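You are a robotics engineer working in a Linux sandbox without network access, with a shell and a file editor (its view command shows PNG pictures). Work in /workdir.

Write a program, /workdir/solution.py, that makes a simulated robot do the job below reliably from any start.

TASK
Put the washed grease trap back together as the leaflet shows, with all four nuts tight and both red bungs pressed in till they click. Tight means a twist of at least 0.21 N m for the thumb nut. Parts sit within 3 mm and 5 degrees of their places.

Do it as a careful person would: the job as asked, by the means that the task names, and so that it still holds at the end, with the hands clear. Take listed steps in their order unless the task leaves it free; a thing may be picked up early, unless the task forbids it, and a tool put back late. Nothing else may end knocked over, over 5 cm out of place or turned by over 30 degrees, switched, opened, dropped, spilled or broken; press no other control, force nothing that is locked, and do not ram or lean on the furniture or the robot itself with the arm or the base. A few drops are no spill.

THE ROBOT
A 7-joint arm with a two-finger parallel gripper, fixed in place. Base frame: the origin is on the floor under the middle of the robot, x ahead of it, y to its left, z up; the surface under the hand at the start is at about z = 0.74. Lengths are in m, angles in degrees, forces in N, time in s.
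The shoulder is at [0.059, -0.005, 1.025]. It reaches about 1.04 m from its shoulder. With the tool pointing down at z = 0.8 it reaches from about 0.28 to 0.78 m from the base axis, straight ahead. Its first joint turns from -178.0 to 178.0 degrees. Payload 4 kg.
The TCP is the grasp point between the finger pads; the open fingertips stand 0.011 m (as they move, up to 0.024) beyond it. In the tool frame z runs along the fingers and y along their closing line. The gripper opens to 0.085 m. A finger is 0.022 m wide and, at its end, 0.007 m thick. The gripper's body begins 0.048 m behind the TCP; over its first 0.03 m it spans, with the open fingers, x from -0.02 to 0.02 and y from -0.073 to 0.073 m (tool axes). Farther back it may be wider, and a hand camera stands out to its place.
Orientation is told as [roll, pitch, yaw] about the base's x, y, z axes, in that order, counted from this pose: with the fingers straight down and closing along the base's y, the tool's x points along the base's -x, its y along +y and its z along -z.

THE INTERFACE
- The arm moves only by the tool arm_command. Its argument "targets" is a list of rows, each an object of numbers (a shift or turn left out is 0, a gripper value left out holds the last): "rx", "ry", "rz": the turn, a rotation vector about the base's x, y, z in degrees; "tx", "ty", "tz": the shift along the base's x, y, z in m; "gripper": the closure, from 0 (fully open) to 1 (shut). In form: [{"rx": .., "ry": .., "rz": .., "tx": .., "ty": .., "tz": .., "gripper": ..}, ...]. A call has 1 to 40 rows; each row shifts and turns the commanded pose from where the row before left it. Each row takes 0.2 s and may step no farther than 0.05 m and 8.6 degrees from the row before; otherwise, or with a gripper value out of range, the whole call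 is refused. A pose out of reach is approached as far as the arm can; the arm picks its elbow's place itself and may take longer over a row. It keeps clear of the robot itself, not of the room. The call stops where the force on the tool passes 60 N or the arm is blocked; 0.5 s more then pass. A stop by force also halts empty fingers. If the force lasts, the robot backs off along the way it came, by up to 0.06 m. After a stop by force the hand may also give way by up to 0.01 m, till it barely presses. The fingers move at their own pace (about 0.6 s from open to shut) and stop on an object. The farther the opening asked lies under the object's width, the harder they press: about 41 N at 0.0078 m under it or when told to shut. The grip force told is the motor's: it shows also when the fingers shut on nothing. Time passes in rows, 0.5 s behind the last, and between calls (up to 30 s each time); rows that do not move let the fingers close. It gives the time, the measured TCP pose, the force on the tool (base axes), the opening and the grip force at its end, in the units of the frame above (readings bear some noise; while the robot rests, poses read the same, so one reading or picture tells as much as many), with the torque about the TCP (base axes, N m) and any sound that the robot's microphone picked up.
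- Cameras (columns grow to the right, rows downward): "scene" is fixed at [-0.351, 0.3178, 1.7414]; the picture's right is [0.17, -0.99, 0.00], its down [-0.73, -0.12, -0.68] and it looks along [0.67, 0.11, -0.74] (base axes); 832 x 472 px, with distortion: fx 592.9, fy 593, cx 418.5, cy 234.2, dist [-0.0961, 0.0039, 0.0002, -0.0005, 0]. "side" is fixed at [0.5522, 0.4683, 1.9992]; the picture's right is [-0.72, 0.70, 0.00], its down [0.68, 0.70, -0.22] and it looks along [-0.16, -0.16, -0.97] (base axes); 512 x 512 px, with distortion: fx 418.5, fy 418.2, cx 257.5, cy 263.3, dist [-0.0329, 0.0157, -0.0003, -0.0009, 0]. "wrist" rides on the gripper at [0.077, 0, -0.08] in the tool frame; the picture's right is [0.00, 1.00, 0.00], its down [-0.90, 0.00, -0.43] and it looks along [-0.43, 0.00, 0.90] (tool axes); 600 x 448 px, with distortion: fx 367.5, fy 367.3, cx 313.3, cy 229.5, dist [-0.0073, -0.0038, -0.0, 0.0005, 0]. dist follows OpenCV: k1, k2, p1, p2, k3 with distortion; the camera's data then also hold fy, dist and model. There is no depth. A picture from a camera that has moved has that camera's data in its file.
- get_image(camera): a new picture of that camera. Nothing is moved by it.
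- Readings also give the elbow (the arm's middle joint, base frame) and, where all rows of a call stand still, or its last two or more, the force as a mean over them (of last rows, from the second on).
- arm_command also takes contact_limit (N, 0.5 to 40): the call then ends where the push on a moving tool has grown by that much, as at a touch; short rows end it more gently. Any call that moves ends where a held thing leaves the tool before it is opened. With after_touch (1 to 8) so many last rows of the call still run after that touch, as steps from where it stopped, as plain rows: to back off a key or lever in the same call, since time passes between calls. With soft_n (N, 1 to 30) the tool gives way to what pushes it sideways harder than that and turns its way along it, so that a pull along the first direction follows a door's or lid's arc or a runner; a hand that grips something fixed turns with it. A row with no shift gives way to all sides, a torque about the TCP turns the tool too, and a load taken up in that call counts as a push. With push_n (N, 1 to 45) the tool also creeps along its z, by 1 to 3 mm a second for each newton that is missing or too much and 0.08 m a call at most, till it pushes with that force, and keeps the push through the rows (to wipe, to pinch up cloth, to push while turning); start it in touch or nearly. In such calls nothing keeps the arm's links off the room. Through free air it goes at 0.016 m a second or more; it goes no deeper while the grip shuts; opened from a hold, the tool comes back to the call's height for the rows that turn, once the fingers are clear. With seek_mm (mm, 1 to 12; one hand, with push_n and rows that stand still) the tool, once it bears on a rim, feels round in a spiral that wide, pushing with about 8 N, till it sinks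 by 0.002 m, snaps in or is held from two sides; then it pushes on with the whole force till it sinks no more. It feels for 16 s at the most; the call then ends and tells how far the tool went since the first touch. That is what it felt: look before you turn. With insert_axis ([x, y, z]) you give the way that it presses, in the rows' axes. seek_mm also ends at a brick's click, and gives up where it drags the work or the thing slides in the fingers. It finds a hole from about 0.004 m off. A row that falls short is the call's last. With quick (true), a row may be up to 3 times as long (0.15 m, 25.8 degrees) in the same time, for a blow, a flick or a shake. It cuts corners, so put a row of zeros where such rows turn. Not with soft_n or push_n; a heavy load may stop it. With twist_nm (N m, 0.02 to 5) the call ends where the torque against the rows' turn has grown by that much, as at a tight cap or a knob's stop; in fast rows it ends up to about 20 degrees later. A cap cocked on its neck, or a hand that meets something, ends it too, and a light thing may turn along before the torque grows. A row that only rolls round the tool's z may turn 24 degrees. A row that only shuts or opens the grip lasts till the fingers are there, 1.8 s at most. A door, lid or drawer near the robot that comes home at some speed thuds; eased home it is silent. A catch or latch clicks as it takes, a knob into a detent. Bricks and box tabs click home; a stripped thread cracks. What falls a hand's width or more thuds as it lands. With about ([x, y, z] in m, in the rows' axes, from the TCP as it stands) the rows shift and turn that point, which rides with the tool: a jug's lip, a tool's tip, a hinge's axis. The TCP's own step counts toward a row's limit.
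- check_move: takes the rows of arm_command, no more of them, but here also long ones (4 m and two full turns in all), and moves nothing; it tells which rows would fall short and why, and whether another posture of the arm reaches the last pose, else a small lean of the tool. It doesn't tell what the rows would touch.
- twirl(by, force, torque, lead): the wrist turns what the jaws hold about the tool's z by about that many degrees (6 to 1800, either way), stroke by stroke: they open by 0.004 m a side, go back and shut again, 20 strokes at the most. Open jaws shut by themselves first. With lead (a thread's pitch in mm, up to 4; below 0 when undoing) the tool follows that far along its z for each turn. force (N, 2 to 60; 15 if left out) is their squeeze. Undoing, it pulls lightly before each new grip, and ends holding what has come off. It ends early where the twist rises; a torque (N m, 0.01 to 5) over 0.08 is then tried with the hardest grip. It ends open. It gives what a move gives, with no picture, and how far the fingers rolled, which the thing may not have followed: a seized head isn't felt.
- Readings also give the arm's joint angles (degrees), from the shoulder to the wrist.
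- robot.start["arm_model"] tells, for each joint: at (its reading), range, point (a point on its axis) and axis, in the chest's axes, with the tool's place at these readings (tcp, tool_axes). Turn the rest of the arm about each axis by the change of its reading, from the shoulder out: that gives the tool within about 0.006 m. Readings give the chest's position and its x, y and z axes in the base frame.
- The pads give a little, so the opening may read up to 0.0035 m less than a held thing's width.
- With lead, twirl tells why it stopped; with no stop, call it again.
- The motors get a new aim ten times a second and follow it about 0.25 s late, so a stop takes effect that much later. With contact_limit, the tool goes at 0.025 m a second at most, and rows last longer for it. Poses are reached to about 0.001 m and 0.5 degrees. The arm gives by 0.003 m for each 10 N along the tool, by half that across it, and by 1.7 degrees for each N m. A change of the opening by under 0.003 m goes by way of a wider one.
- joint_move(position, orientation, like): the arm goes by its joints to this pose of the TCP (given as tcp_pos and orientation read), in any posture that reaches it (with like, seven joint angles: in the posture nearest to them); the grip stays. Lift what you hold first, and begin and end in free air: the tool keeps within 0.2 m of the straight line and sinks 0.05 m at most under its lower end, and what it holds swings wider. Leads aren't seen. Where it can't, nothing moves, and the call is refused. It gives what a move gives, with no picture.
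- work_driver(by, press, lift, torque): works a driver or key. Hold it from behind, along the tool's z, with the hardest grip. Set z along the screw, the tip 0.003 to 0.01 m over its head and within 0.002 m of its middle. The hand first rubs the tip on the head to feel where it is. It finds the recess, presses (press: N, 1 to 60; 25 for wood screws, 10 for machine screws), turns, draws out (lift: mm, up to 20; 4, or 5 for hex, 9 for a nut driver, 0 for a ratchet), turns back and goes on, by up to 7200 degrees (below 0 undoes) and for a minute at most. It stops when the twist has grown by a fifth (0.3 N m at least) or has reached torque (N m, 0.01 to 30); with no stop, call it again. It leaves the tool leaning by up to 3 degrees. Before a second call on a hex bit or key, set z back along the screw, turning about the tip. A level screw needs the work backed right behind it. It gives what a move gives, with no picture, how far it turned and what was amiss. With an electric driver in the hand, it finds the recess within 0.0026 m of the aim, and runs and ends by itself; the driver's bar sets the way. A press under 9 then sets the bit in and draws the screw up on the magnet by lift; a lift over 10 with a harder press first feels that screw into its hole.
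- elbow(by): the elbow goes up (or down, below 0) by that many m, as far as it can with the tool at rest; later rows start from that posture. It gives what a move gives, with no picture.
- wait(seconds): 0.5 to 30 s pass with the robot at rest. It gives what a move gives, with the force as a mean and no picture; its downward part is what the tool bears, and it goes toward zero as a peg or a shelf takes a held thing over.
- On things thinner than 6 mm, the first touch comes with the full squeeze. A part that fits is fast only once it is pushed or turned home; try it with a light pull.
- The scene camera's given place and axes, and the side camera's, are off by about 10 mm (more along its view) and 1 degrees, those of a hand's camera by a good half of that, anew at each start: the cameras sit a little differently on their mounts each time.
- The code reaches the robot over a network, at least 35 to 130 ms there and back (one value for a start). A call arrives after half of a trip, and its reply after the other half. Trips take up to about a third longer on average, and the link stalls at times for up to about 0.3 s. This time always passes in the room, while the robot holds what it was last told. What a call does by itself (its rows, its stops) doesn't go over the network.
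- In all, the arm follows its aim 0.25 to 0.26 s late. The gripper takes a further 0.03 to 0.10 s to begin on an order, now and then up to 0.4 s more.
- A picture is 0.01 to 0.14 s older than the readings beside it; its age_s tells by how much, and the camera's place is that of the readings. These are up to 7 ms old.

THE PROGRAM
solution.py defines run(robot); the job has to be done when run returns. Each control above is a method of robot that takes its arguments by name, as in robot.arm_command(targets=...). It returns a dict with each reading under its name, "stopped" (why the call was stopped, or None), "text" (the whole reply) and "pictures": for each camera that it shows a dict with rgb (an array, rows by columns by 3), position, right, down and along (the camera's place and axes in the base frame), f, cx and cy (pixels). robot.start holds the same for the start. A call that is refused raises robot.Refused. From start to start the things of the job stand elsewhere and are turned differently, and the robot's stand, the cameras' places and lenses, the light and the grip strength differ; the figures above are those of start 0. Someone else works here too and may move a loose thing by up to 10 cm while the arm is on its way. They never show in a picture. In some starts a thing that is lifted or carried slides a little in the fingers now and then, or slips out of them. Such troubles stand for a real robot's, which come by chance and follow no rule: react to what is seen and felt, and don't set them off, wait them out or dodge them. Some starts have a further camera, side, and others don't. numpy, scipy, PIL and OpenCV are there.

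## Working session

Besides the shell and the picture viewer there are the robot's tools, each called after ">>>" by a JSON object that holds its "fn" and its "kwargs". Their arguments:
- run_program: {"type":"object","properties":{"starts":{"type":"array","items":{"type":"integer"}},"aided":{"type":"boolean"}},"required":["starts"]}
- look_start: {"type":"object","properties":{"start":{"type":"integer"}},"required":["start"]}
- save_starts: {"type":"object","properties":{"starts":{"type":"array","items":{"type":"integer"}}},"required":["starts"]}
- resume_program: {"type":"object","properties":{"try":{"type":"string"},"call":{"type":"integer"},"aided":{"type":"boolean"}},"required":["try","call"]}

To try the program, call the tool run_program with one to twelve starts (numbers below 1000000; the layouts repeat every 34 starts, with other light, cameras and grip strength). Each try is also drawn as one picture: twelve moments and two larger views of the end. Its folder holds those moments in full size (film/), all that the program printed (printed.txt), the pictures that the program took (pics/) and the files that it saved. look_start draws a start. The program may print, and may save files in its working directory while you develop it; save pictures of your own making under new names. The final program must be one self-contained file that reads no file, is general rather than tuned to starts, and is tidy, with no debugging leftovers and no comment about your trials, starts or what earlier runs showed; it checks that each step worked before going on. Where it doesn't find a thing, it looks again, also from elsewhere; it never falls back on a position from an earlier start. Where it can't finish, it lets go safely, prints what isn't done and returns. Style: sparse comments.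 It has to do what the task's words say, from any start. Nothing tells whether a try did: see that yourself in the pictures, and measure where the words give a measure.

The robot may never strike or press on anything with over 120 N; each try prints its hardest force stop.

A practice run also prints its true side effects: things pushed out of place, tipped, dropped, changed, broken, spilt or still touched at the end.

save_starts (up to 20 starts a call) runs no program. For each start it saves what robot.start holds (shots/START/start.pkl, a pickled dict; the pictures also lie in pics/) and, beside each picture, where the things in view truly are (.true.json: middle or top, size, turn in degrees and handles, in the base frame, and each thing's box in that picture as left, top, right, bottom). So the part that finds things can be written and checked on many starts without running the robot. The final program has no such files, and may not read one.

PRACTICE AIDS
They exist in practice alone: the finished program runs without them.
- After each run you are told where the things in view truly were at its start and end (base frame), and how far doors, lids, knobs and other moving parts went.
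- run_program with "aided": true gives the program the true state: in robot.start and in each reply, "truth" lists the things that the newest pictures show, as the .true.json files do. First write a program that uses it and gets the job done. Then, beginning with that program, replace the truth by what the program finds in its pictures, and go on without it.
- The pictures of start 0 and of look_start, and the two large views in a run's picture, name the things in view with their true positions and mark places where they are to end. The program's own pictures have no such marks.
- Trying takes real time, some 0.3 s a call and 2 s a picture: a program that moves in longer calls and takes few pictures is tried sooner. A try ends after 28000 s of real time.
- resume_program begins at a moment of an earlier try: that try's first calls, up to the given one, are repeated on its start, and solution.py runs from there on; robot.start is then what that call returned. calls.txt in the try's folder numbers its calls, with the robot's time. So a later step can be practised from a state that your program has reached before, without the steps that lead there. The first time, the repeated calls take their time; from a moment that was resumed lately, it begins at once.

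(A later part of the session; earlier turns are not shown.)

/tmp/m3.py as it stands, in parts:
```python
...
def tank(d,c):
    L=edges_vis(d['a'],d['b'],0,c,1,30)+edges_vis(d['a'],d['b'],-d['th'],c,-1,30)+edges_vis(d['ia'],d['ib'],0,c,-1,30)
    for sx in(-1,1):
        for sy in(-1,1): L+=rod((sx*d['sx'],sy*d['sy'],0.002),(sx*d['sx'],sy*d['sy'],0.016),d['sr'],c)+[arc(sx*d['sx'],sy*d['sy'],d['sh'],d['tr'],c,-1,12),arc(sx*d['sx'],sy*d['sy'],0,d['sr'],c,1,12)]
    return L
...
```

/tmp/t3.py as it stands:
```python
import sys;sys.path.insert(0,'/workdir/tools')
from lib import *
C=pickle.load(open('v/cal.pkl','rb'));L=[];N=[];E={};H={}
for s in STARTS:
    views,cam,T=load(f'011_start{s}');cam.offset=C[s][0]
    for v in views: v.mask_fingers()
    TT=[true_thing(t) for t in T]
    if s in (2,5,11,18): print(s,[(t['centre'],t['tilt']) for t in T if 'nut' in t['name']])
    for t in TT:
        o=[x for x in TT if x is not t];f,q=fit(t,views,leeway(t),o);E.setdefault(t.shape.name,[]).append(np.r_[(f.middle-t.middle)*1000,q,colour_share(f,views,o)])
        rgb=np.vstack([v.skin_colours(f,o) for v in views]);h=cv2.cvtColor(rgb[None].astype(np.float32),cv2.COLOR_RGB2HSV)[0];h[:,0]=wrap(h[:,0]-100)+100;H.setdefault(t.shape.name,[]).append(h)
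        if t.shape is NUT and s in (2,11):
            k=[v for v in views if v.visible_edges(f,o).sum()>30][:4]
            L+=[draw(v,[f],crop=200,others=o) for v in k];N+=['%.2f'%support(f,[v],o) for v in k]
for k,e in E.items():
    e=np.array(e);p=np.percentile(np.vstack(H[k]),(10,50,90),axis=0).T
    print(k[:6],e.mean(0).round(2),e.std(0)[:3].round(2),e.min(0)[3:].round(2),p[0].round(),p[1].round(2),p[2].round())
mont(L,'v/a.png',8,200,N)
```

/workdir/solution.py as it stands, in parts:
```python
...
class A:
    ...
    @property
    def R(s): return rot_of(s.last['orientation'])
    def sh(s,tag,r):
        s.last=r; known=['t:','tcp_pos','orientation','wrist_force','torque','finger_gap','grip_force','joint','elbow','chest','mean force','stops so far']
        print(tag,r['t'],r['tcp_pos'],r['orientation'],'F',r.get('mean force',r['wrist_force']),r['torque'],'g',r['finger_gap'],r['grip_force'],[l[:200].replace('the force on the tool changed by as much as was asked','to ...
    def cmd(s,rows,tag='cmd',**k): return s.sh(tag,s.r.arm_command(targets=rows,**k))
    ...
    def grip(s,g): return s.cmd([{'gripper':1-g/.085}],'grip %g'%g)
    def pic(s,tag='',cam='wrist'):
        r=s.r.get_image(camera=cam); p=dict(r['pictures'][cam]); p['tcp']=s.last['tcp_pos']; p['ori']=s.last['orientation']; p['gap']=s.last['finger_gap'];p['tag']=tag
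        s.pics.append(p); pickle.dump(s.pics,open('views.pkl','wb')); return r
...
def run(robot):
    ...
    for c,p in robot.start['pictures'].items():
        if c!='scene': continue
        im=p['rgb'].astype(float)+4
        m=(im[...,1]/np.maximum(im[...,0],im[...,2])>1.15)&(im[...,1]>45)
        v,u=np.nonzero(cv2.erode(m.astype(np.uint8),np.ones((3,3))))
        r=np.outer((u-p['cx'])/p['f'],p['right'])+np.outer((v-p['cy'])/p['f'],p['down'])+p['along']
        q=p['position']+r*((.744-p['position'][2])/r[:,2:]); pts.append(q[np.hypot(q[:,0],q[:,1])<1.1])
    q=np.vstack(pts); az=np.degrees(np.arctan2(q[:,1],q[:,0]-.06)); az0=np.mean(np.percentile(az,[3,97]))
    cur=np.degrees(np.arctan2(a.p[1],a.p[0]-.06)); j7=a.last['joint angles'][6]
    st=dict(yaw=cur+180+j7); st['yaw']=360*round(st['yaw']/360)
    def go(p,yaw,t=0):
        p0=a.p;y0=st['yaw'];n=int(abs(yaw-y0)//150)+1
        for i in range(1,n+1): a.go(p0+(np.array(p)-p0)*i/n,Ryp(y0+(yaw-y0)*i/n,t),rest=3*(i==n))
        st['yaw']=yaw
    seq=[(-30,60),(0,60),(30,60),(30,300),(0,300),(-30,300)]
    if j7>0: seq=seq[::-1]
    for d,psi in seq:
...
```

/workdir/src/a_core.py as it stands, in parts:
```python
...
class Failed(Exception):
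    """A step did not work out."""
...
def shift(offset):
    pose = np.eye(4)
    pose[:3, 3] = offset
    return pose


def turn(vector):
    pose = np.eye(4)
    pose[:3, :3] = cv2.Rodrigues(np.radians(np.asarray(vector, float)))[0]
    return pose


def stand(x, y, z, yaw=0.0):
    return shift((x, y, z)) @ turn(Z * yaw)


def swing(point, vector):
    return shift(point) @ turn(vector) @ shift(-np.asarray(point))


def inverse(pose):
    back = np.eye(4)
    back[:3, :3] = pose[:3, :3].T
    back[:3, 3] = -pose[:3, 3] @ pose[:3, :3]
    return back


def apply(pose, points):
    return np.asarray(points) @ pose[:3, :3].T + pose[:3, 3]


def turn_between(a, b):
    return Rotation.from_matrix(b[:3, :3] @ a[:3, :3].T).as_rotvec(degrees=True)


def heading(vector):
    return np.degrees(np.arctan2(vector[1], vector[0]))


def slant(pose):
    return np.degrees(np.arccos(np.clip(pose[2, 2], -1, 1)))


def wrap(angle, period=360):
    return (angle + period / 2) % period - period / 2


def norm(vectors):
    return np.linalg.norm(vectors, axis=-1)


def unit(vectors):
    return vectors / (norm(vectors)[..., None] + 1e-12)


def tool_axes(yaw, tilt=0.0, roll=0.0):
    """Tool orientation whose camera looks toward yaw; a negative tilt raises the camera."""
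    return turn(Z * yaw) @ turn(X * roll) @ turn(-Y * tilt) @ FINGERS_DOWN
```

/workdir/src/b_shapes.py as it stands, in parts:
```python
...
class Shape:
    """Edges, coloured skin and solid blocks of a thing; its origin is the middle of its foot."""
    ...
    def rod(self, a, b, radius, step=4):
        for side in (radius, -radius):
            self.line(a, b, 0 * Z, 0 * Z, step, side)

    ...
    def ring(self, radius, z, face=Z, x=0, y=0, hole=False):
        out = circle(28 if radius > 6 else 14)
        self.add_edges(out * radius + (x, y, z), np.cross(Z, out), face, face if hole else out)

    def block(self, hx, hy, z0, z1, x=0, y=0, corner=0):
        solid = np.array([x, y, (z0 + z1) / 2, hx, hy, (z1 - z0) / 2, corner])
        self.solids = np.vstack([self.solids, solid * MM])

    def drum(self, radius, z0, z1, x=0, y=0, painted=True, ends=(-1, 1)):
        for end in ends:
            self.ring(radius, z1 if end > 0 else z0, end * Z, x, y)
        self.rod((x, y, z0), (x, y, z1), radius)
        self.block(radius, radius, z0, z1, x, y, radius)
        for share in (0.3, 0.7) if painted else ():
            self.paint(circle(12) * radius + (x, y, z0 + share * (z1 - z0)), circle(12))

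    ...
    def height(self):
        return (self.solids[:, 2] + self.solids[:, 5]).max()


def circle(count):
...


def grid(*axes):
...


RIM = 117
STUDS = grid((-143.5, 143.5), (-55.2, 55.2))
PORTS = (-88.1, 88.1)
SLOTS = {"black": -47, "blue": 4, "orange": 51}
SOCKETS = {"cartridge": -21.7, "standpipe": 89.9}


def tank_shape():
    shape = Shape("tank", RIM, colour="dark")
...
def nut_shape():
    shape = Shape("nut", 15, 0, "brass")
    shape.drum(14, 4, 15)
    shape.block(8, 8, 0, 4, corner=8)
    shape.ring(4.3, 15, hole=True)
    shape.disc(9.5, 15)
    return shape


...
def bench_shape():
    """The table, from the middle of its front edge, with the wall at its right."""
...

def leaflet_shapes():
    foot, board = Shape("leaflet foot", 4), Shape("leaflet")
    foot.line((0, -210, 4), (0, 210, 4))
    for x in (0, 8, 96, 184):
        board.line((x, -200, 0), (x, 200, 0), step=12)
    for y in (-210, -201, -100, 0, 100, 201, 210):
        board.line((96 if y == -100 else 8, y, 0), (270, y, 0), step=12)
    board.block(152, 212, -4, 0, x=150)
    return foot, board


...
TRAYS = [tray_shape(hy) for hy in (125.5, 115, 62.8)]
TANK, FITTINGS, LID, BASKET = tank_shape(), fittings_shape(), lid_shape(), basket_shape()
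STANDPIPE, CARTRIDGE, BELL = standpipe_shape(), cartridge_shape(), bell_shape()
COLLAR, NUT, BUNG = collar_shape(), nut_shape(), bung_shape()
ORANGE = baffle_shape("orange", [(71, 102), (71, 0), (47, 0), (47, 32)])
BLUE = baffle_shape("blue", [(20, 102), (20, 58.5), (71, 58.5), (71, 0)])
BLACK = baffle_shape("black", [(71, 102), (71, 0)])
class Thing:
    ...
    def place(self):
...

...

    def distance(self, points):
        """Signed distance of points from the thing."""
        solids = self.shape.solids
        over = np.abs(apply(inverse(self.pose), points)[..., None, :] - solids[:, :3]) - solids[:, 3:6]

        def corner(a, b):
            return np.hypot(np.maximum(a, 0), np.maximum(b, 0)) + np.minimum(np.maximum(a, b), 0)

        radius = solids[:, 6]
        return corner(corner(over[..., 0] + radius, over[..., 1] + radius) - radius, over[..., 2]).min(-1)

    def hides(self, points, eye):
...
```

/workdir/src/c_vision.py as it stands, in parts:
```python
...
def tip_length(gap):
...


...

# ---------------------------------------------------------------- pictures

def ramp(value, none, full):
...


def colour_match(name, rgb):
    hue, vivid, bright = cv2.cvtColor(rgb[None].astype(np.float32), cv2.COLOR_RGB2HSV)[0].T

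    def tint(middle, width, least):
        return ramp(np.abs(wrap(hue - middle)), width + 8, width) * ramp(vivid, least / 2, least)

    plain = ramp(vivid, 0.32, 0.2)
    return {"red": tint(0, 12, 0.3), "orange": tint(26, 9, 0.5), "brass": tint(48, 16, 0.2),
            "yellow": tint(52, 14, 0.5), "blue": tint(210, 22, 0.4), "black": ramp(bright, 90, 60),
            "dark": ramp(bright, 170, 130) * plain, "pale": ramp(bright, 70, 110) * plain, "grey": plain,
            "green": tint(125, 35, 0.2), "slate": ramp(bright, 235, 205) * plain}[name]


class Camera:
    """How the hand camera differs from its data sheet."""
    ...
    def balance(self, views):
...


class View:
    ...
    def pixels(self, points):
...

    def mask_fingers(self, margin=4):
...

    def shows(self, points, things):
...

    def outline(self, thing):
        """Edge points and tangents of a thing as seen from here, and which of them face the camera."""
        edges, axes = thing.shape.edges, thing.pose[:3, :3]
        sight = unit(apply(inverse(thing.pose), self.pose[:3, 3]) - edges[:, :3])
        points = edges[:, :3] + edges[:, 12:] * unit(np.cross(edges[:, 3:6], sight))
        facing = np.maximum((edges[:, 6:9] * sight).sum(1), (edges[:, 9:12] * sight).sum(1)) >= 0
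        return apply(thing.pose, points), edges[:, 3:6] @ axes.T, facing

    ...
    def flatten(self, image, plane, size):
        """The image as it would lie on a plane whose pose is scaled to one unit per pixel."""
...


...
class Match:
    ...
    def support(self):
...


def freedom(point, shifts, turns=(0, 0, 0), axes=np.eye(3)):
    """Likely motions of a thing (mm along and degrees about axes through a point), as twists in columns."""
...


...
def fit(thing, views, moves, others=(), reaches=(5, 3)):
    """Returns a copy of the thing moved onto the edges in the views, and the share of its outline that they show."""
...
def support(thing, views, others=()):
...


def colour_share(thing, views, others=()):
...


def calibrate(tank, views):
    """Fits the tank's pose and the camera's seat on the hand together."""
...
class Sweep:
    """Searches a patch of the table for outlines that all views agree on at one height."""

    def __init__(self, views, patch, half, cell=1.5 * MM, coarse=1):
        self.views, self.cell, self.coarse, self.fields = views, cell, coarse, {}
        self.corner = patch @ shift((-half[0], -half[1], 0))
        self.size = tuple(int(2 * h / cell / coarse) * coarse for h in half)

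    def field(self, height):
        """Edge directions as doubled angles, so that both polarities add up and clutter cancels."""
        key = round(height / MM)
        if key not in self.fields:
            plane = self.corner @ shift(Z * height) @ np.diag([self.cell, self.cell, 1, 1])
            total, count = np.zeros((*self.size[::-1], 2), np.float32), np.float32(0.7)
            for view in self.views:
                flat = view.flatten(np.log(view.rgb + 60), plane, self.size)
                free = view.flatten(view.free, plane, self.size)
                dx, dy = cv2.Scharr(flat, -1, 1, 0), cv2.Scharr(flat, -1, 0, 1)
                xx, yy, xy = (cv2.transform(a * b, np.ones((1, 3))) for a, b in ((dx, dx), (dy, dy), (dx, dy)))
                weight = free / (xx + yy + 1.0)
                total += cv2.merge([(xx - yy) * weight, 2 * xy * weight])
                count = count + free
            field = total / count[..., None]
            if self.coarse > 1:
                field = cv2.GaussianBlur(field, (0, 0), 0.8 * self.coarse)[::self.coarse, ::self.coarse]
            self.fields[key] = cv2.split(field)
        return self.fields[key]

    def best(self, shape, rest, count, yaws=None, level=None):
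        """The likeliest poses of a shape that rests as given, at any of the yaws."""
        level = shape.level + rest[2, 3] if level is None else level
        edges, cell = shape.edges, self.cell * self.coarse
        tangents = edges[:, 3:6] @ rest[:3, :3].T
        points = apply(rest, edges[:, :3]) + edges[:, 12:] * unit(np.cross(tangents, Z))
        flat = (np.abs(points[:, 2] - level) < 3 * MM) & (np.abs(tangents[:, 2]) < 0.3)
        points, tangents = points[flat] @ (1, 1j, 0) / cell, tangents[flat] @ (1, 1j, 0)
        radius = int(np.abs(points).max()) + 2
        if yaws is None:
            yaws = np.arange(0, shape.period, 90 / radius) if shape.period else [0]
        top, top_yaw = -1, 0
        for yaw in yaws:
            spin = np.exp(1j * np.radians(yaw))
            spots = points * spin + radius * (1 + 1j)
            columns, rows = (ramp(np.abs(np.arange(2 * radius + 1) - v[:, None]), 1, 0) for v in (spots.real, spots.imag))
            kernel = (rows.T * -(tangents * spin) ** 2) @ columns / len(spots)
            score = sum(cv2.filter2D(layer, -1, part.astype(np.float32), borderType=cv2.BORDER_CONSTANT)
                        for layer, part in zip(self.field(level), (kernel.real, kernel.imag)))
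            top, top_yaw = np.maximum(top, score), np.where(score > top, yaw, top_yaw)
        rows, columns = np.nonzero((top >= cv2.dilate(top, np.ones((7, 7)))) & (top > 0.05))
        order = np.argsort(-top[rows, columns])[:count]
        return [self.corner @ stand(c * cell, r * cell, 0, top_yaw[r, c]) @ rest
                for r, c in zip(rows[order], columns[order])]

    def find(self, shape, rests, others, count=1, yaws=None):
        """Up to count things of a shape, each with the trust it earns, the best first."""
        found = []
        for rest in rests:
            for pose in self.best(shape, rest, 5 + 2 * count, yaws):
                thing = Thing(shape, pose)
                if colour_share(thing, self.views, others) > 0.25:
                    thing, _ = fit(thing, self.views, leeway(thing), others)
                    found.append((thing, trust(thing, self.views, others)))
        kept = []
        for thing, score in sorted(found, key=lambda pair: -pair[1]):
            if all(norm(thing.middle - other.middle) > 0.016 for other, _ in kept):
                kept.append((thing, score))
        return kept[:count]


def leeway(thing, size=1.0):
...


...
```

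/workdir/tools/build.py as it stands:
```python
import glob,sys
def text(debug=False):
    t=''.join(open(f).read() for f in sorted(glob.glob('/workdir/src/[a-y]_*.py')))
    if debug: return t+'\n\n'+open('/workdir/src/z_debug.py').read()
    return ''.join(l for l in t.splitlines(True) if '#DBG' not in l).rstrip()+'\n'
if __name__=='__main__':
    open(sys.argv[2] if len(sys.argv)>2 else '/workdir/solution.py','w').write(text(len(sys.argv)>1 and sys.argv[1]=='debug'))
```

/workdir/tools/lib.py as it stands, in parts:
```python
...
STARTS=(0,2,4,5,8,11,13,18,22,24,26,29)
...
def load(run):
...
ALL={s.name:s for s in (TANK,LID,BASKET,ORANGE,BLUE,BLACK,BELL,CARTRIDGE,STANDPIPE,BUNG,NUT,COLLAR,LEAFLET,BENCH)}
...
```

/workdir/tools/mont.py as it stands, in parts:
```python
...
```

View /workdir/v/a.png

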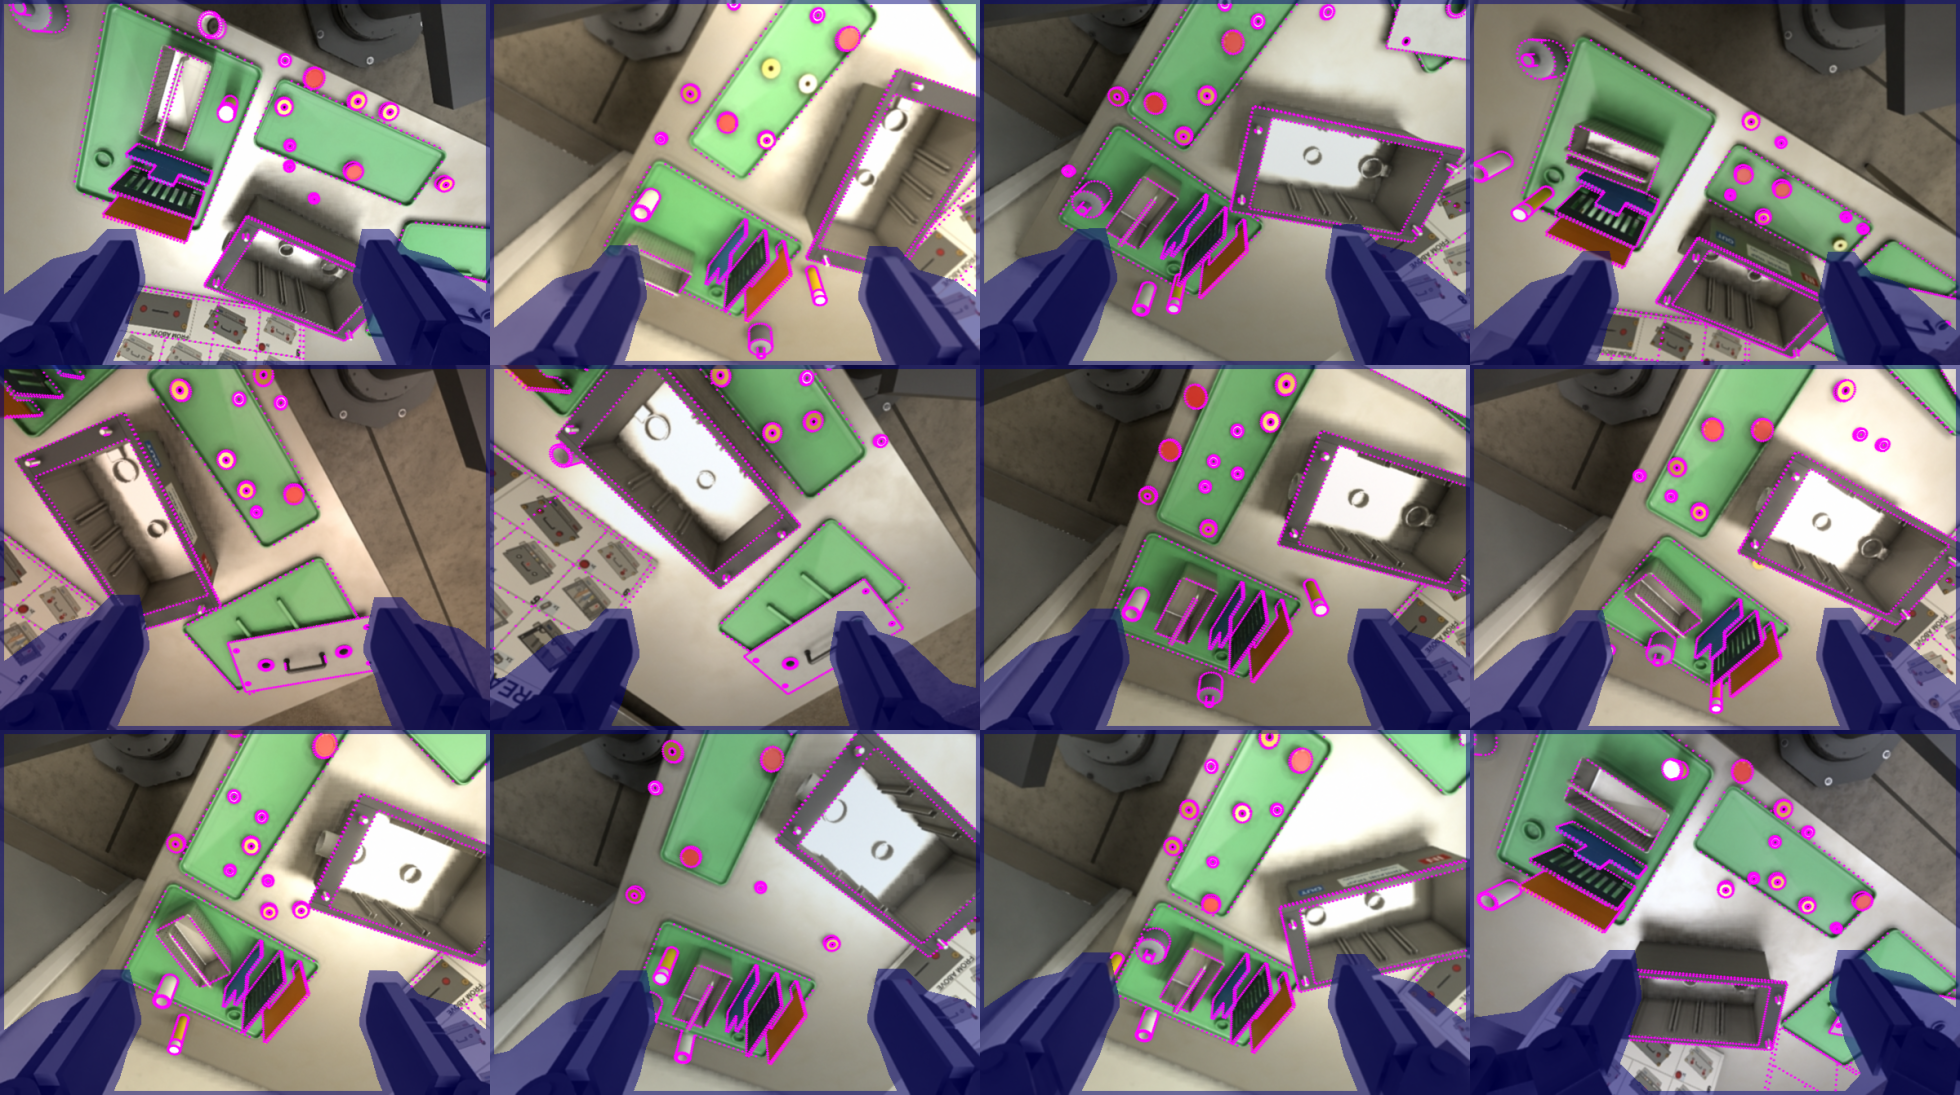

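```bash
cd /workdir; rm v/a.png; sed -i 's/^        o=\[x for x in TT if x is not t\];f,q=fit(t,views,leeway(t),o);/        o=[x for x in TT if x is not t];f,q=fit(t,views,leeway(t),o)\n        if not sum(len(v.skin_colours(f,o)) for v in views): print("unseen",s,t.shape.name);continue\n        /' /tmp/t3.py; python3 /tmp/t3.py
```

```text
2 [([0.297, 0.36, 0.751], 0), ([0.331, 0.414, 0.751], 0), ([0.41, 0.335, 0.751], 0)]
5 [([0.302, 0.455, 0.751], 0), ([0.444, 0.35, 0.751], 0), ([0.643, 0.508, 0.747], 0)]
unseen 5 nut
11 [([0.212, -0.25, 0.751], 0), ([0.233, -0.313, 0.751], 0), ([0.349, -0.551, 0.747], 0)]
18 [([0.285, 0.517, 0.747], 0), ([0.337, 0.235, 0.751], 0), ([0.546, 0.337, 0.747], 0)]
tank [0.02 0.14 0.37 0.78 1.  ] [0.58 0.47 0.4 ] [0.72 0.99] [226. 232. 239.] [0.07 0.09 0.1 ] [ 79.  93. 113.]
basket [-0.73  0.04  0.44  0.81  1.  ] [0.46 0.69 0.99] [0.78 1.  ] [ 33.  55. 222.] [0.01 0.05 0.09] [ 61.  92. 184.]
black  [ 0.11 -0.2   1.1   0.74  1.  ] [0.5  0.4  0.64] [0.71 0.99] [147. 196. 209.] [0.2  0.29 0.39] [30. 40. 52.]
blue b [ 0.05 -0.12  1.91  0.77  1.  ] [0.46 0.27 0.62] [0.74 1.  ] [209. 213. 216.] [0.65 0.69 0.73] [ 76.  92. 118.]
orange [ 0.17 -0.16  0.92  0.79  1.  ] [0.47 0.4  0.61] [0.72 0.99] [28. 29. 31.] [0.77 0.87 0.91] [ 97. 112. 133.]
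cartri [ 0.36  0.09 -0.39  0.81  0.98] [0.65 0.53 1.01] [0.75 0.92] [48. 52. 57.] [0.58 0.79 0.84] [102. 149. 194.]
standp [ 0.14 -0.15  0.17  0.82  0.99] [0.76 0.49 0.92] [0.69 0.89] [ 92. 161. 213.] [0.02 0.05 0.1 ] [120. 162. 214.]
bell [ 0.01 -0.12 -0.82  0.7   0.98] [0.73 0.57 0.69] [0.62 0.91] [166. 220. 224.] [0.1  0.12 0.16] [ 65. 115. 167.]
lid [-0.13 -0.03  0.4   0.82  1.  ] [0.58 0.56 0.52] [0.71 1.  ] [218. 221. 224.] [0.07 0.08 0.09] [170. 204. 234.]
collar [-0.14 -0.26  0.46  0.83  0.99] [0.55 0.57 0.41] [0.63 0.92] [207. 220. 227.] [0.06 0.12 0.17] [232. 258. 280.]
nut [-0.23 -0.21  0.61  0.84  0.72] [0.6  0.49 0.32] [0.3  0.24] [ 42.  47. 108.] [0.17 0.55 0.65] [ 77. 183. 250.]
```

View /workdir/v/a.png

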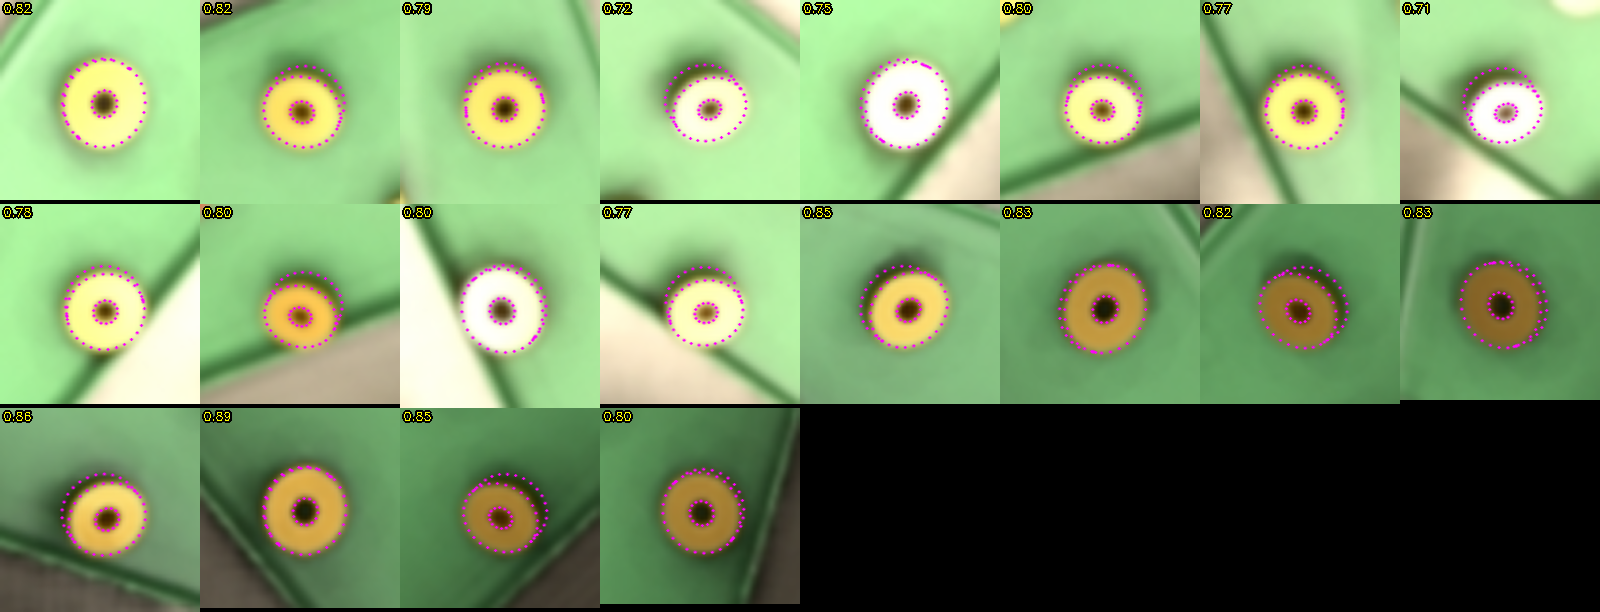

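```bash
cd /workdir; df -h . | tail -1; du -sh runs; ls runs/011_start0 runs/011_start0/pics | head -20; python3 - <<'E'
import pickle,cv2,glob,numpy as np
V=pickle.load(open('runs/011_start0/views.pkl','rb'));F=sorted(glob.glob('runs/011_start0/pics/*wrist*.png'));print(len(F),len(V))
if F: print(np.abs(cv2.imread(F[-1])[...,::-1].astype(int)-V[-1]['rgb']).max())
E
grep -h "heard\|twist\|sank\|short\|left the" runs/00[789]*/printed.txt runs/010*/printed.txt | cut -c1-420 | sed 's/.*\] g/g/' | sort -u -k4 | head -12; cat runs/011_start0/calls.txt | head -5 | cut -c1-200
```

```text
/dev/vda        252G  2.0G   80G   3% /
371M	runs
runs/011_start0:
calls.txt
film
film.png
pics
printed.txt
solution.py
views.pkl

runs/011_start0/pics:
000_scene.json
000_scene.png
000_side.json
000_side.png
000_wrist.json
000_wrist.png
003_wrist.json
003_wrist.png
006_wrist.json
006_wrist.png
12 11
0
['fingers rolled: 342.0', 'strokes: 5', 'stopped: the twist at the wrist rose to the torque asked for']
g 0.0414 0.1 ['fingers rolled: 342.0', 'strokes: 5', 'stopped: the twist at the wrist rose to the torque asked for']
g 0.0312 26.7 ['heard: snap']
g 0.0178 26.8 ['the tool went since the first touch: [-0.0018, 0.0001, -0.0148]', 'stopped in row 3: it sank and bears again, or is held from two sides; the commanded pose is now the measured one']
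1 1.1 s wait
2 3.7 s arm_command
3 3.8 s get_image
4 6.1 s arm_command
5 6.2 s get_image
```

```bash
cd /workdir; python3 - <<'E'
p='src/b_shapes.py';t=open(p).read()
t=t.replace("(20, 58.5), (71, 58.5)","(20, 60), (71, 60)")
t=t.replace("shape.drum(14, 4, 15)","shape.drum(14, 4, 15, painted=False)")
t=t.replace('''    def distance(self, points):
        """Signed distance of points from the thing."""
        solids = self.shape.solids
        over''','''    def distance(self, points, above=-1.0):
        """Signed distance of points from those blocks of the thing that reach above a height."""
        solids = self.shape.solids
        solids = solids[apply(self.pose, solids[:, :3])[:, 2] + solids[:, 3:6] @ np.abs(self.pose[2, :3]) > above]
        over''').replace("over[..., 2]).min(-1)","over[..., 2]).min(-1, initial=1.0)")
a=t.index("def leaflet_shapes");b=t.index("TRAYS =")
t=t[:a]+'''def leaflet_shape():
    """The board with its printed grid, x running up from its foot."""
    shape = Shape("leaflet")
    for x in LEAFLET_RULES:
        shape.line((x, -200, 0), (x, 200, 0), step=12)
    for y in (-210, -201, -100, 0, 100, 201, 210):
        shape.line((96 if y == -100 else 8, y, 0), (270, y, 0), step=12)
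    shape.block(152, 212, -4, 0, x=150)
    return shape


def marks():
    rule, stud, port = Shape("rule"), Shape("stud", period=0), Shape("port", period=0)
    rule.line((0, -200, 0), (0, 200, 0))
    stud.rod((0, 0, RIM + 13), (0, 0, RIM + 18.4), 4, 1)
    stud.ring(3.1, RIM + 19.3)
    stud.ring(4, RIM + 18.4)
    for radius in (12.9, 16.5):
        port.ring(radius, RIM + 8)
    return rule, stud, port


BENCH, LEAFLET, (RULE, STUD, PORT) = bench_shape(), leaflet_shape(), marks()
'''+t[b:]
t=t.replace('SOCKETS = {"cartridge": -21.7, "standpipe": 89.9}\n','SOCKETS = {"cartridge": -21.7, "standpipe": 89.9}\nLEAFLET_RULES = (0, 8, 96, 184)\nLEAFLET_LEAN = shift(Z * 3 * MM) @ turn(-61 * Y)\n')
t=t.replace('''        return (self.solids[:, 2] + self.solids[:, 5]).max()
''','''        return (self.solids[:, 2] + self.solids[:, 5]).max(initial=0)

    @property
    def extent(self):
        return norm(np.abs(self.solids[:, :3]) + self.solids[:, 3:6]).max()

    @property
    def balls(self):
        return np.vstack([np.c_[self.edges[::2, :3], np.abs(self.edges[::2, 12])], np.zeros(4)])
''')
open(p,'w').write(t)

p='src/c_vision.py';t=open(p).read()
t=t.replace('''"brass": tint(48, 16, 0.2),
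''','''
            "brass": np.maximum(tint(48, 16, 0.2), 0.8 * ramp(bright, 235, 250) * (hue > 40) * (hue < 300)),
''').replace(", \n",",\n")
t=t.replace('''    def outline(self, thing):''','''    def unhidden(self, things):
        free = self.free.copy()
        for thing in things:
            for solid in thing.shape.solids:
                corners = apply(thing.pose, solid[:3] + grid(*[(-1, 1)] * 3) * solid[3:6])
                if apply(inverse(self.pose), corners)[:, 2].min() > 0.02:
                    cv2.fillConvexPoly(free, cv2.convexHull(self.pixels(corners).round().astype(np.int32)), 0)
        return free

    def outline(self, thing):''')
t=t.replace('''cell=1.5 * MM, coarse=1):
''','''cell=1.5 * MM, coarse=1, screens=()):
        self.masks = [view.unhidden(screens) for view in views]
''').replace('''            for view in self.views:
                flat''','''            for view, mask in zip(self.views, self.masks):
                flat''').replace("view.flatten(view.free, plane","view.flatten(mask, plane")
t=t.replace('''                if colour_share(thing, self.views, others) > 0.25:''','''                vacant = all(other.distance(thing.middle) > 0 for other in others)
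                if vacant and colour_share(thing, self.views, others) > 0.25:''')
t=t.replace("count, yaws=None, level=None):","count, yaws=None):").replace("shape.level + rest[2, 3] if level is None else level","shape.level + rest[2, 3]")
open(p,'w').write(t)
E
cat > src/d_arm.py <<'E'
# ---------------------------------------------------------------- reach and clearance

UPPER_ARM, FOREARM, HAND = 0.421, 0.314, 0.3095
NEAREST, FARTHEST = 0.275, 0.714
WIDE = 0.085


def hand_balls(gap):
    """The gripper, its camera and the wrist as balls: x, y, z in tool axes and a radius."""
    half, tip = gap / 2, tip_length(gap)
    finger = [(x, half + 0.0037, tip - z, 0.004) for x in (-0.0075, 0, 0.0075) for z in (0.0035, 0.009, 0.016, 0.027)]
    finger += [(0, half + 0.008, tip - 0.015, 0.006), (0, half + 0.01, tip - 0.028, 0.009)]
    for x in (-0.01, 0.01):
        joint, knuckle = np.array([x, half + 0.023, tip - 0.051, 0.01]), np.array([x, 0.058, -0.076, 0.013])
        finger += [(x, half + 0.009, tip - 0.045, 0.0095), (x, 0.045, -0.09, 0.016), *np.linspace(joint, knuckle, 4)]
    body = [(*point, 0.014) for point in circle(8) * 0.026 - Z * 0.078]
    body += [(0, 0, -0.104, 0.04), *[(0, 0, z, 0.048) for z in np.arange(-0.145, -0.34, -0.035)]]
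    body += [(0.077, 0, -0.083, 0.031), (0.06, 0, -0.115, 0.035), (0.05, 0, -0.2, 0.03)]
    body += [(0.055, y, -0.165, 0.03) for y in (-0.025, 0.025)]
    return np.vstack([finger, np.array(finger) * (1, -1, 1, 1), body])


def carried_balls(shape, grip):
    return np.c_[apply(grip, shape.balls[:, :3]), shape.balls[:, 3]]


def clearance(poses, balls, things, enough=0.03):
    """For each tool pose, the room between its balls and whatever rises above the lowest of them."""
    poses = np.asarray(poses)
    points = np.einsum("nij,bj->nbi", poses[:, :3, :3], balls[:, :3]) + poses[:, None, :3, 3]
    radii = np.broadcast_to(balls[:, 3], points.shape[:2])
    lowest = (points[..., 2] - radii).min()
    room = np.full(radii.shape, enough)
    for thing in things:
        near = norm(points - thing.place) < thing.shape.extent + radii + enough
        if near.any():
            room[near] = np.minimum(room[near], thing.distance(points[near], lowest) - radii[near])
    return room.min(1)


def lean_and_spin(pose):
    axis = np.cross(-Z, pose[:3, 2])
    lean = unit(axis) * np.degrees(np.arctan2(norm(axis), -pose[2, 2]))
    return lean, heading((turn(-lean) @ pose @ FINGERS_DOWN)[:, 0])


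def raised(pose, height):
    return shift(Z * height) @ pose


# ---------------------------------------------------------------- the arm

class Arm:
    def __init__(self, robot):
        self.robot, self.camera = robot, Camera()
        joints = robot.start["arm_model"]["point"]
        self.shoulder = np.add(robot.start["chest position"], [*joints[0][:2], joints[1][2]])
        self.note(robot.start)
        self.aim, self.asked_gap = self.pose, self.gap

    def note(self, reading):
        self.reading, self.gap = reading, reading["finger_gap"]
        pose = shift(reading["tcp_pos"])
        pose[:3, :3] = Rotation.from_euler("xyz", reading["orientation"], degrees=True).as_matrix()
        self.pose = pose @ FINGERS_DOWN
        self.force = np.array(reading.get("mean force", reading["wrist_force"]))
        self.heard = str(reading.get("heard") or "")

    def wrist(self, poses):
        return poses[..., :3, 3] - HAND * poses[..., :3, 2] - self.shoulder

    def posture(self, poses):
        """Stretch of the arm, bend of the wrist and angle of the last joint, with the elbow up."""
        wrist, across, along = self.wrist(poses), poses[..., :3, 1], poses[..., :3, 2]
        stretch, out = norm(wrist), unit(wrist)
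        cosine = np.clip((stretch ** 2 + FOREARM ** 2 - UPPER_ARM ** 2) / (2 * stretch * FOREARM), -1, 1)[..., None]
        forearm = out * cosine - np.cross(out, unit(np.cross(Z, out))) * np.sqrt(1 - cosine ** 2)
        hinge = unit(np.cross(along, forearm))
        bend = np.arccos(np.clip((forearm * along).sum(-1), -1, 1))
        roll = np.arctan2((np.cross(across, hinge) * along).sum(-1), (hinge * across).sum(-1))
        return stretch, np.degrees(bend), np.degrees(roll)

    def reaches(self, poses, slack=0):
        stretch, bend, roll = self.posture(np.asarray(poses))
        return ((stretch > NEAREST - slack * MM) & (stretch < FARTHEST + slack * MM)
                & (bend > 20 - slack) & (bend < 105 + slack) & (np.abs(roll) < 145 + slack))

    def drawn_in(self, pose):
        """The pose, shifted level toward or away from the shoulder until the arm can stretch to it."""
        wrist = self.wrist(pose)
        level = np.sqrt(max(np.clip(norm(wrist), NEAREST, FARTHEST) ** 2 - wrist[2] ** 2, 0.01))
        return shift(np.r_[unit(wrist[:2]) * level - wrist[:2], 0]) @ pose

    def blend(self, start, end):
        """Closely spaced poses from start to end that turn the way the last joint allows."""
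        (lean, spin), (end_lean, end_spin) = lean_and_spin(start), lean_and_spin(end)
        rolls = [self.posture(pose)[2] for pose in (start, end)]
        for index, pose in enumerate((start, end)):
            if norm(turn_between(pose, self.aim)) < 1:
                rolls[index] = self.reading["joint angles"][6] + wrap(rolls[index] - self.reading["joint angles"][6])
        rough = rolls[1] - rolls[0] + wrap(heading(self.wrist(end)) - heading(self.wrist(start)))
        by, move = rough + wrap(end_spin - spin - rough), end[:3, 3] - start[:3, 3]
        count = int(max(norm(move) / 0.025, np.hypot(by, norm(end_lean - lean)) / 7.5)) + 1
        return [self.drawn_in(shift(start[:3, 3] + move * t) @ turn(lean + (end_lean - lean) * t)
                              @ turn(Z * (spin + by * t)) @ FINGERS_DOWN) for t in np.arange(1, count + 1) / count]

    def follow(self, poses, gap=None, rest=0, step=0.03, **limits):
        """Goes through the poses; returns why it stopped early, or None."""
        start, rows = self.aim, []
        for pose in poses:
            change = np.r_[pose[:3, 3] - self.aim[:3, 3], turn_between(self.aim, pose)]
            count = int(max(norm(change[:3]) / step, norm(change[3:]) / 8.4)) + 1
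            rows += [dict(zip(("tx", "ty", "tz", "rx", "ry", "rz"), (change / count).tolist()))] * count
            start, self.aim = self.aim, pose
        rows += [{}] * rest
        if gap is not None and abs(gap - self.asked_gap) > 3.1 * MM:
            rows = [{**(rows or [{}])[0], "gripper": float(np.clip(1 - gap / WIDE, 0, 1))}] + rows[1:]
            self.asked_gap = gap
        for first in range(0, len(rows), 40):
            self.note(self.robot.arm_command(targets=rows[first:first + 40], **limits))
            trace(self, rows[first:first + 40], limits)  #DBG
            if self.reading["stopped"]:
                if "now the measured" in self.reading["text"]:
                    self.aim = self.pose
                else:
                    line, miss = unit(self.aim[:3, 3] - start[:3, 3]), self.pose[:3, 3] - self.aim[:3, 3]
                    self.aim = shift(line * (miss @ line)) @ self.aim
                    self.trim(0)
                return self.reading["stopped"]
        if rest >= 2 and norm(self.force[:2]) < 1.5:
            self.trim(0.5)
        return None

    def trim(self, share):
        """Moves the kept idea of the commanded pose toward the measured one."""
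        miss, twist = self.pose[:3, 3] - self.aim[:3, 3], turn_between(self.aim, self.pose)
        if norm(miss) > 4 * MM or norm(twist) > 2:
            share = 1
        self.aim = shift(miss * share) @ swing(self.aim[:3, 3], twist * share) @ self.aim

    def feel(self, pose, limit=5, rest=1):
        """Goes to a pose gently; true if something is touched on the way."""
        return bool(self.follow([pose], rest=rest, contact_limit=limit))

    def set_gap(self, gap):
        self.follow([], gap)

    def rest(self, seconds=0.5):
        self.note(self.robot.wait(seconds=seconds))

    def look(self):
        view = View(self.robot.get_image(camera="wrist")["pictures"]["wrist"], self.camera, self.pose, self.gap)
        keep(self, view)  #DBG
        return view


E
cat > src/e_scene.py <<'E'
# ---------------------------------------------------------------- what stands where

PARTS = {LID: 1, BASKET: 1, ORANGE: 1, BLUE: 1, BLACK: 1, BELL: 1, CARTRIDGE: 1, STANDPIPE: 1, BUNG: 2, NUT: 4, COLLAR: 4}
SIGHT = unit(np.array([-0.33, 0, 0.94]))
SURE = 0.52


class Scene:
    def __init__(self, arm):
        self.arm = arm
        self.bench = self.tank = self.last_view = None
        self.fixtures, self.loose, self.mounted = [], [], []
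        self.load = np.zeros((0, 4))

    def things(self, *but):
        known = [self.tank, *self.fixtures, *self.loose, *self.mounted]
        return [thing for thing in known if thing and thing not in but]

    def look(self):
        self.last_view = self.arm.look()
        return self.last_view

    # ------------------------------------------------------------ getting about

    def routes(self, goal):
        start = self.arm.aim
        yield [start, goal]
        top = max(start[2, 3], goal[2, 3])
        for detour, rise in itertools.product((False, True), (0, 0.03, 0.06, 0.1, 0.15, 0.2, 0.27)):
            ends = [self.arm.drawn_in(raised(pose, top + rise - pose[2, 3])) for pose in (start, goal)]
            if detour:
                hub = shift([*apply(self.bench.pose, X * 0.15)[:2], top + rise])
                ends.insert(1, hub @ tool_axes(heading(hub[:3, 3] - self.arm.shoulder) + 180))
            yield [start, *ends, goal]

    def route(self, goal, gap):
        balls = np.vstack([hand_balls(gap), hand_balls(self.arm.gap), self.load])
        margin = min(0.016, *(clearance([pose], balls, self.things())[0] for pose in (self.arm.aim, goal))) - 2 * MM
        for corners in self.routes(goal):
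            path = [pose for a, b in zip(corners, corners[1:]) if not np.allclose(a, b)
                    for pose in (*self.arm.blend(a, b), b)] or [goal]
            between = [shift((b[:3, 3] - a[:3, 3]) / 2) @ a for a, b in zip([self.arm.aim, *path], path)]
            stretch, bend, roll = self.arm.posture(np.array(path))
            if bend.min() > 8 and bend.max() < 114 and clearance(path + between, balls, self.things()).min() >= margin:
                return path
        return None

    def travel(self, goal, gap=None):
        for _ in range(3):
            path = self.route(goal, self.arm.gap if gap is None else gap)
            if path is None:
                raise Failed("there is no clear way")
            stop = self.arm.follow(path, gap, rest=2)
            if not stop:
                return
            if len(self.load) and self.arm.gap < 1.5 * MM:
                break
        raise Failed(f"the arm was stopped ({stop})")

    # ------------------------------------------------------------ choosing views

    def viewpoint(self, target, distance, yaw, tilt):
        mount = inverse(self.last_view.tool) @ self.last_view.pose
        return shift(target) @ tool_axes(yaw, tilt) @ shift(-SIGHT * distance - mount[:3, 3])

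    def sightings(self, tool, points, screens):
        """Which points the camera would see from a tool pose, and from which directions."""
        view = self.last_view
        eye = (tool @ inverse(view.tool) @ view.pose)[:3, 3]
        seen = view.shows(apply(view.tool @ inverse(tool), points), ())
        for thing in screens:
            if seen.any():
                seen[seen] = ~thing.hides(points[seen], eye)
        return seen * ramp(norm(eye - points), 0.75, 0.3) * unit(eye - points)[:, 2], unit(eye - points)

    def explore(self, points, views, distance=0.3, ignore=None):
        """Adds the view that shows most of the points that the views so far show poorly."""
        screens = [thing for thing in self.things(self.bench, ignore) if thing.shape.height > 0.04]
        past = [self.sightings(view.tool, points, screens) for view in views]
        need = np.prod([np.ones(len(points))] + [1 - 0.75 * worth for worth, _ in past], axis=0)
        targets, left = [need @ points / need.sum()], need.copy()
        for _ in range(4 if np.ptp(points, axis=0).max() > 0.1 else 0):
            targets.append(points[left.argmax()])
            left *= ramp(norm(points - targets[-1]), 0.05, 0.2)
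        poses = np.array([self.viewpoint(target, distance + back, yaw, tilt) for target in targets
                          for back, yaw, tilt in grid((0, 0.1), range(0, 360, 30), (-45, -25, -5, 15))])
        poses = poses[self.arm.reaches(poses)]
        if len(poses):
            poses = poses[clearance(poses, np.vstack([hand_balls(WIDE), self.load]), self.things()) > 0.02]

        def gain(pose):
            worth, sight = self.sightings(pose, points, screens)
            for old_worth, old_sight in past:
                worth = worth * np.where(old_worth > 0, ramp(norm(sight - old_sight), -0.05, 0.35), 1)
            return worth @ need * (1 - norm(turn_between(self.arm.aim, pose)) / 600)

        for pose in sorted((pose for pose in poses if pose[2, 3] > TABLE + 0.15), key=gain, reverse=True)[:6]:
            try:
                self.travel(pose, None if len(self.load) else WIDE)
            except Failed:
                continue
            views.append(self.look())
            return

    # ------------------------------------------------------------ the first survey

    def table_bearing(self):
        """Where the green trays lie, as seen from the shoulder."""
        view = View(self.arm.robot.start["pictures"]["scene"], Camera(), self.arm.pose, self.arm.gap)
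        rgb = view.rgb + 4
        green = (rgb[..., 1] > 1.15 * np.maximum(rgb[..., 0], rgb[..., 2])) & (rgb[..., 1] > 45)
        rows, columns = np.nonzero(cv2.erode(green.astype(np.uint8), np.ones((3, 3))))
        rays = np.c_[columns, rows, np.ones(len(rows))] @ (view.pose[:3, :3] @ np.linalg.inv(view.lens)).T
        spots = view.pose[:3, 3] + rays * (TABLE - view.pose[2, 3]) / rays[:, 2:] - self.arm.shoulder
        spots = spots[norm(spots) < 1.1]
        if len(spots) < 200:
            return heading(self.arm.pose[:3, 3] - self.arm.shoulder)
        return np.percentile(heading(spots.T), [3, 97]).mean()

    def overview(self, bearing):
        stops = [(-30, 60), (0, 60), (30, 60), (30, 300), (0, 300), (-30, 300)]
        self.arm.follow([raised(self.arm.aim, max(0.0, 1.15 - self.arm.aim[2, 3]))], WIDE)
        views = []
        for side, yaw in stops[::-1 if self.arm.reading["joint angles"][6] > 0 else 1]:
            self.travel(stand(*self.arm.shoulder[:2], 1.19, bearing + side) @ shift(X * 0.42) @ tool_axes(yaw))
            views.append(self.look())
        return views

    def circle_tank(self):
        target, views = apply(self.tank.pose, Z * RIM * MM), []
        stops = [(315, 10), (215, -40), (180, -45), (145, -40), (45, 10)]
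        for yaw, tilt in stops[::1 if self.arm.reading["joint angles"][6] > 0 else -1]:
            yaw += heading(target - self.arm.shoulder)
            poses = [self.viewpoint(target, 0.33, yaw, tilt + np.sign(tilt) * more) for more in range(0, 25, 4)]
            pose = next((pose for pose in poses if self.arm.reaches(pose)), poses[0])
            self.travel(self.arm.drawn_in(raised(pose, max(0.0, 1.05 - pose[2, 3]))), WIDE)
            views.append(self.look())
        return views

    def find_tank(self, sweep):
        tanks = [Thing(TANK, pose) for pose in sweep.best(TANK, np.eye(4), 3)]
        tanks = [tank for tank in tanks if colour_share(tank, sweep.views) > 0.3]
        if not tanks:
            raise Failed("the tank is not to be seen")
        return tanks[0]

    def gauge(self, views):
        """Settles the camera's seat, the tank's pose and which end of the tank is which."""
        camera, trials = self.arm.camera, []
        for slide in (0, -0.028, 0.028):
            camera.offset = np.eye(4)
            trials.append((*calibrate(Thing(TANK, self.tank.pose @ shift(X * slide)), views), camera.offset))
        self.tank, score, camera.offset = max(trials, key=lambda trial: trial[1])
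        for view in views:
            view.mask_fingers()
        ends = [support(Thing(FITTINGS, self.tank.pose @ turn(Z * yaw)), views, [self.tank]) for yaw in (0, 180)]
        log("gauge", score, ends, self.tank.place, camera.offset[:3, 3] / MM)  #DBG
        self.tank.pose = stand(*self.tank.place[:2], TABLE, heading(self.tank.pose[:, 0]) + 180 * np.argmax(ends))
        return score > 0.55 and max(ends) > 0.4

    def find_leaflet(self, views):
        sweep, found = Sweep(views, self.bench.pose @ shift(X * 0.62), (0.2, 0.45), 2 * MM, 2), []
        for height in LEAFLET_RULES[1:]:
            rule = apply(LEAFLET_LEAN, X * height * MM)
            for pose in sweep.best(RULE, shift(Z * rule[2]), 2, range(-30, 31)):
                face = Sweep(views, pose @ shift(-rule) @ LEAFLET_LEAN, (0.3, 0.4), 2 * MM, 2)
                found += face.find(LEAFLET, [np.eye(4)], [self.tank], 1, [0])
        log("leaflet", [score for _, score in found])  #DBG
        return [thing for thing, _ in sorted(found, key=lambda pair: -pair[1])[:1]]

    def survey(self):
        bearing = self.table_bearing()
        views = self.overview(bearing)
        self.arm.camera.balance(views)
        for _ in range(3):
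            for view in views:
                view.mask_fingers(25)
            sweep = Sweep(views, stand(0, 0, TABLE, bearing) @ shift(X * 0.5), (0.55, 0.85), 2.5 * MM, 2)
            benches = [fit(Thing(BENCH, pose), views, freedom(pose[:3, 3], (10, 10, 0), Z), reaches=(16, 10, 6))
                       for pose in sweep.best(BENCH, np.eye(4), 3, range(-25, 26))]
            if not benches:
                raise Failed("the table is not to be seen")
            self.bench, self.tank = benches[0][0], self.find_tank(sweep)
            self.fixtures = [self.bench]
            views += self.circle_tank()
            for view in views:
                view.mask_fingers(25)
            if self.gauge(views):
                break
        else:
            raise Failed("the tank could not be measured")
        benches = [fit(bench, views, freedom(bench.place, (10, 10, 0), Z), [self.tank], (10, 5, 3)) for bench, _ in benches]
        self.bench.pose = max(benches, key=lambda pair: pair[1])[0].pose
        log("bench", [score for _, score in benches], self.bench.place, heading(self.bench.pose[:, 0]))  #DBG
        self.fixtures += self.find_leaflet(views)
        sweep = Sweep(views, self.bench.pose @ shift(X * 0.3), (0.36, 0.66), 2 * MM, 2)
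        for shape in TRAYS:
            self.fixtures += [tray for tray, _ in sweep.find(shape, [np.eye(4)], [self.tank], 6)
                              if all(norm(tray.place - other.place) > 0.12 for other in self.trays())][:1]
        self.take_stock(PARTS, views)

    # ------------------------------------------------------------ finding the parts

    def trays(self):
        return [thing for thing in self.fixtures if thing.shape in TRAYS]

    def floor_at(self, place):
        return TABLE + 4 * MM * any(tray.distance(np.r_[place[:2], TABLE + 2 * MM]) < 0 for tray in self.trays())

    def missing(self, shape):
        return PARTS[shape] - sum(thing.shape is shape for thing in self.loose + self.mounted)

    def spot_parts(self, shapes, views, patch, half):
        for big in (True, False):
            screens = [thing for thing in self.things() if thing.shape in (TANK, BASKET, ORANGE, BLACK)]
            sweep = Sweep(views, patch, half, 2 * MM, 2) if big else Sweep(views, patch, half, screens=screens)
            for shape in (shape for shape in shapes if bool(shape.period) == big and self.missing(shape)):
                rests = [shift(Z * floor * MM) for floor in ((16, 10) if shape is LID else (4,) if big else (0, 4))]
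                for thing, score in sweep.find(shape, rests, self.things(), self.missing(shape)):
                    log("spot", shape.name, thing.place, score)  #DBG
                    if score > SURE:
                        self.loose.append(thing)
        return not any(map(self.missing, shapes))

    def take_stock(self, shapes, views):
        """Looks over the whole table, into ever more corners, until no part of these shapes is missing."""
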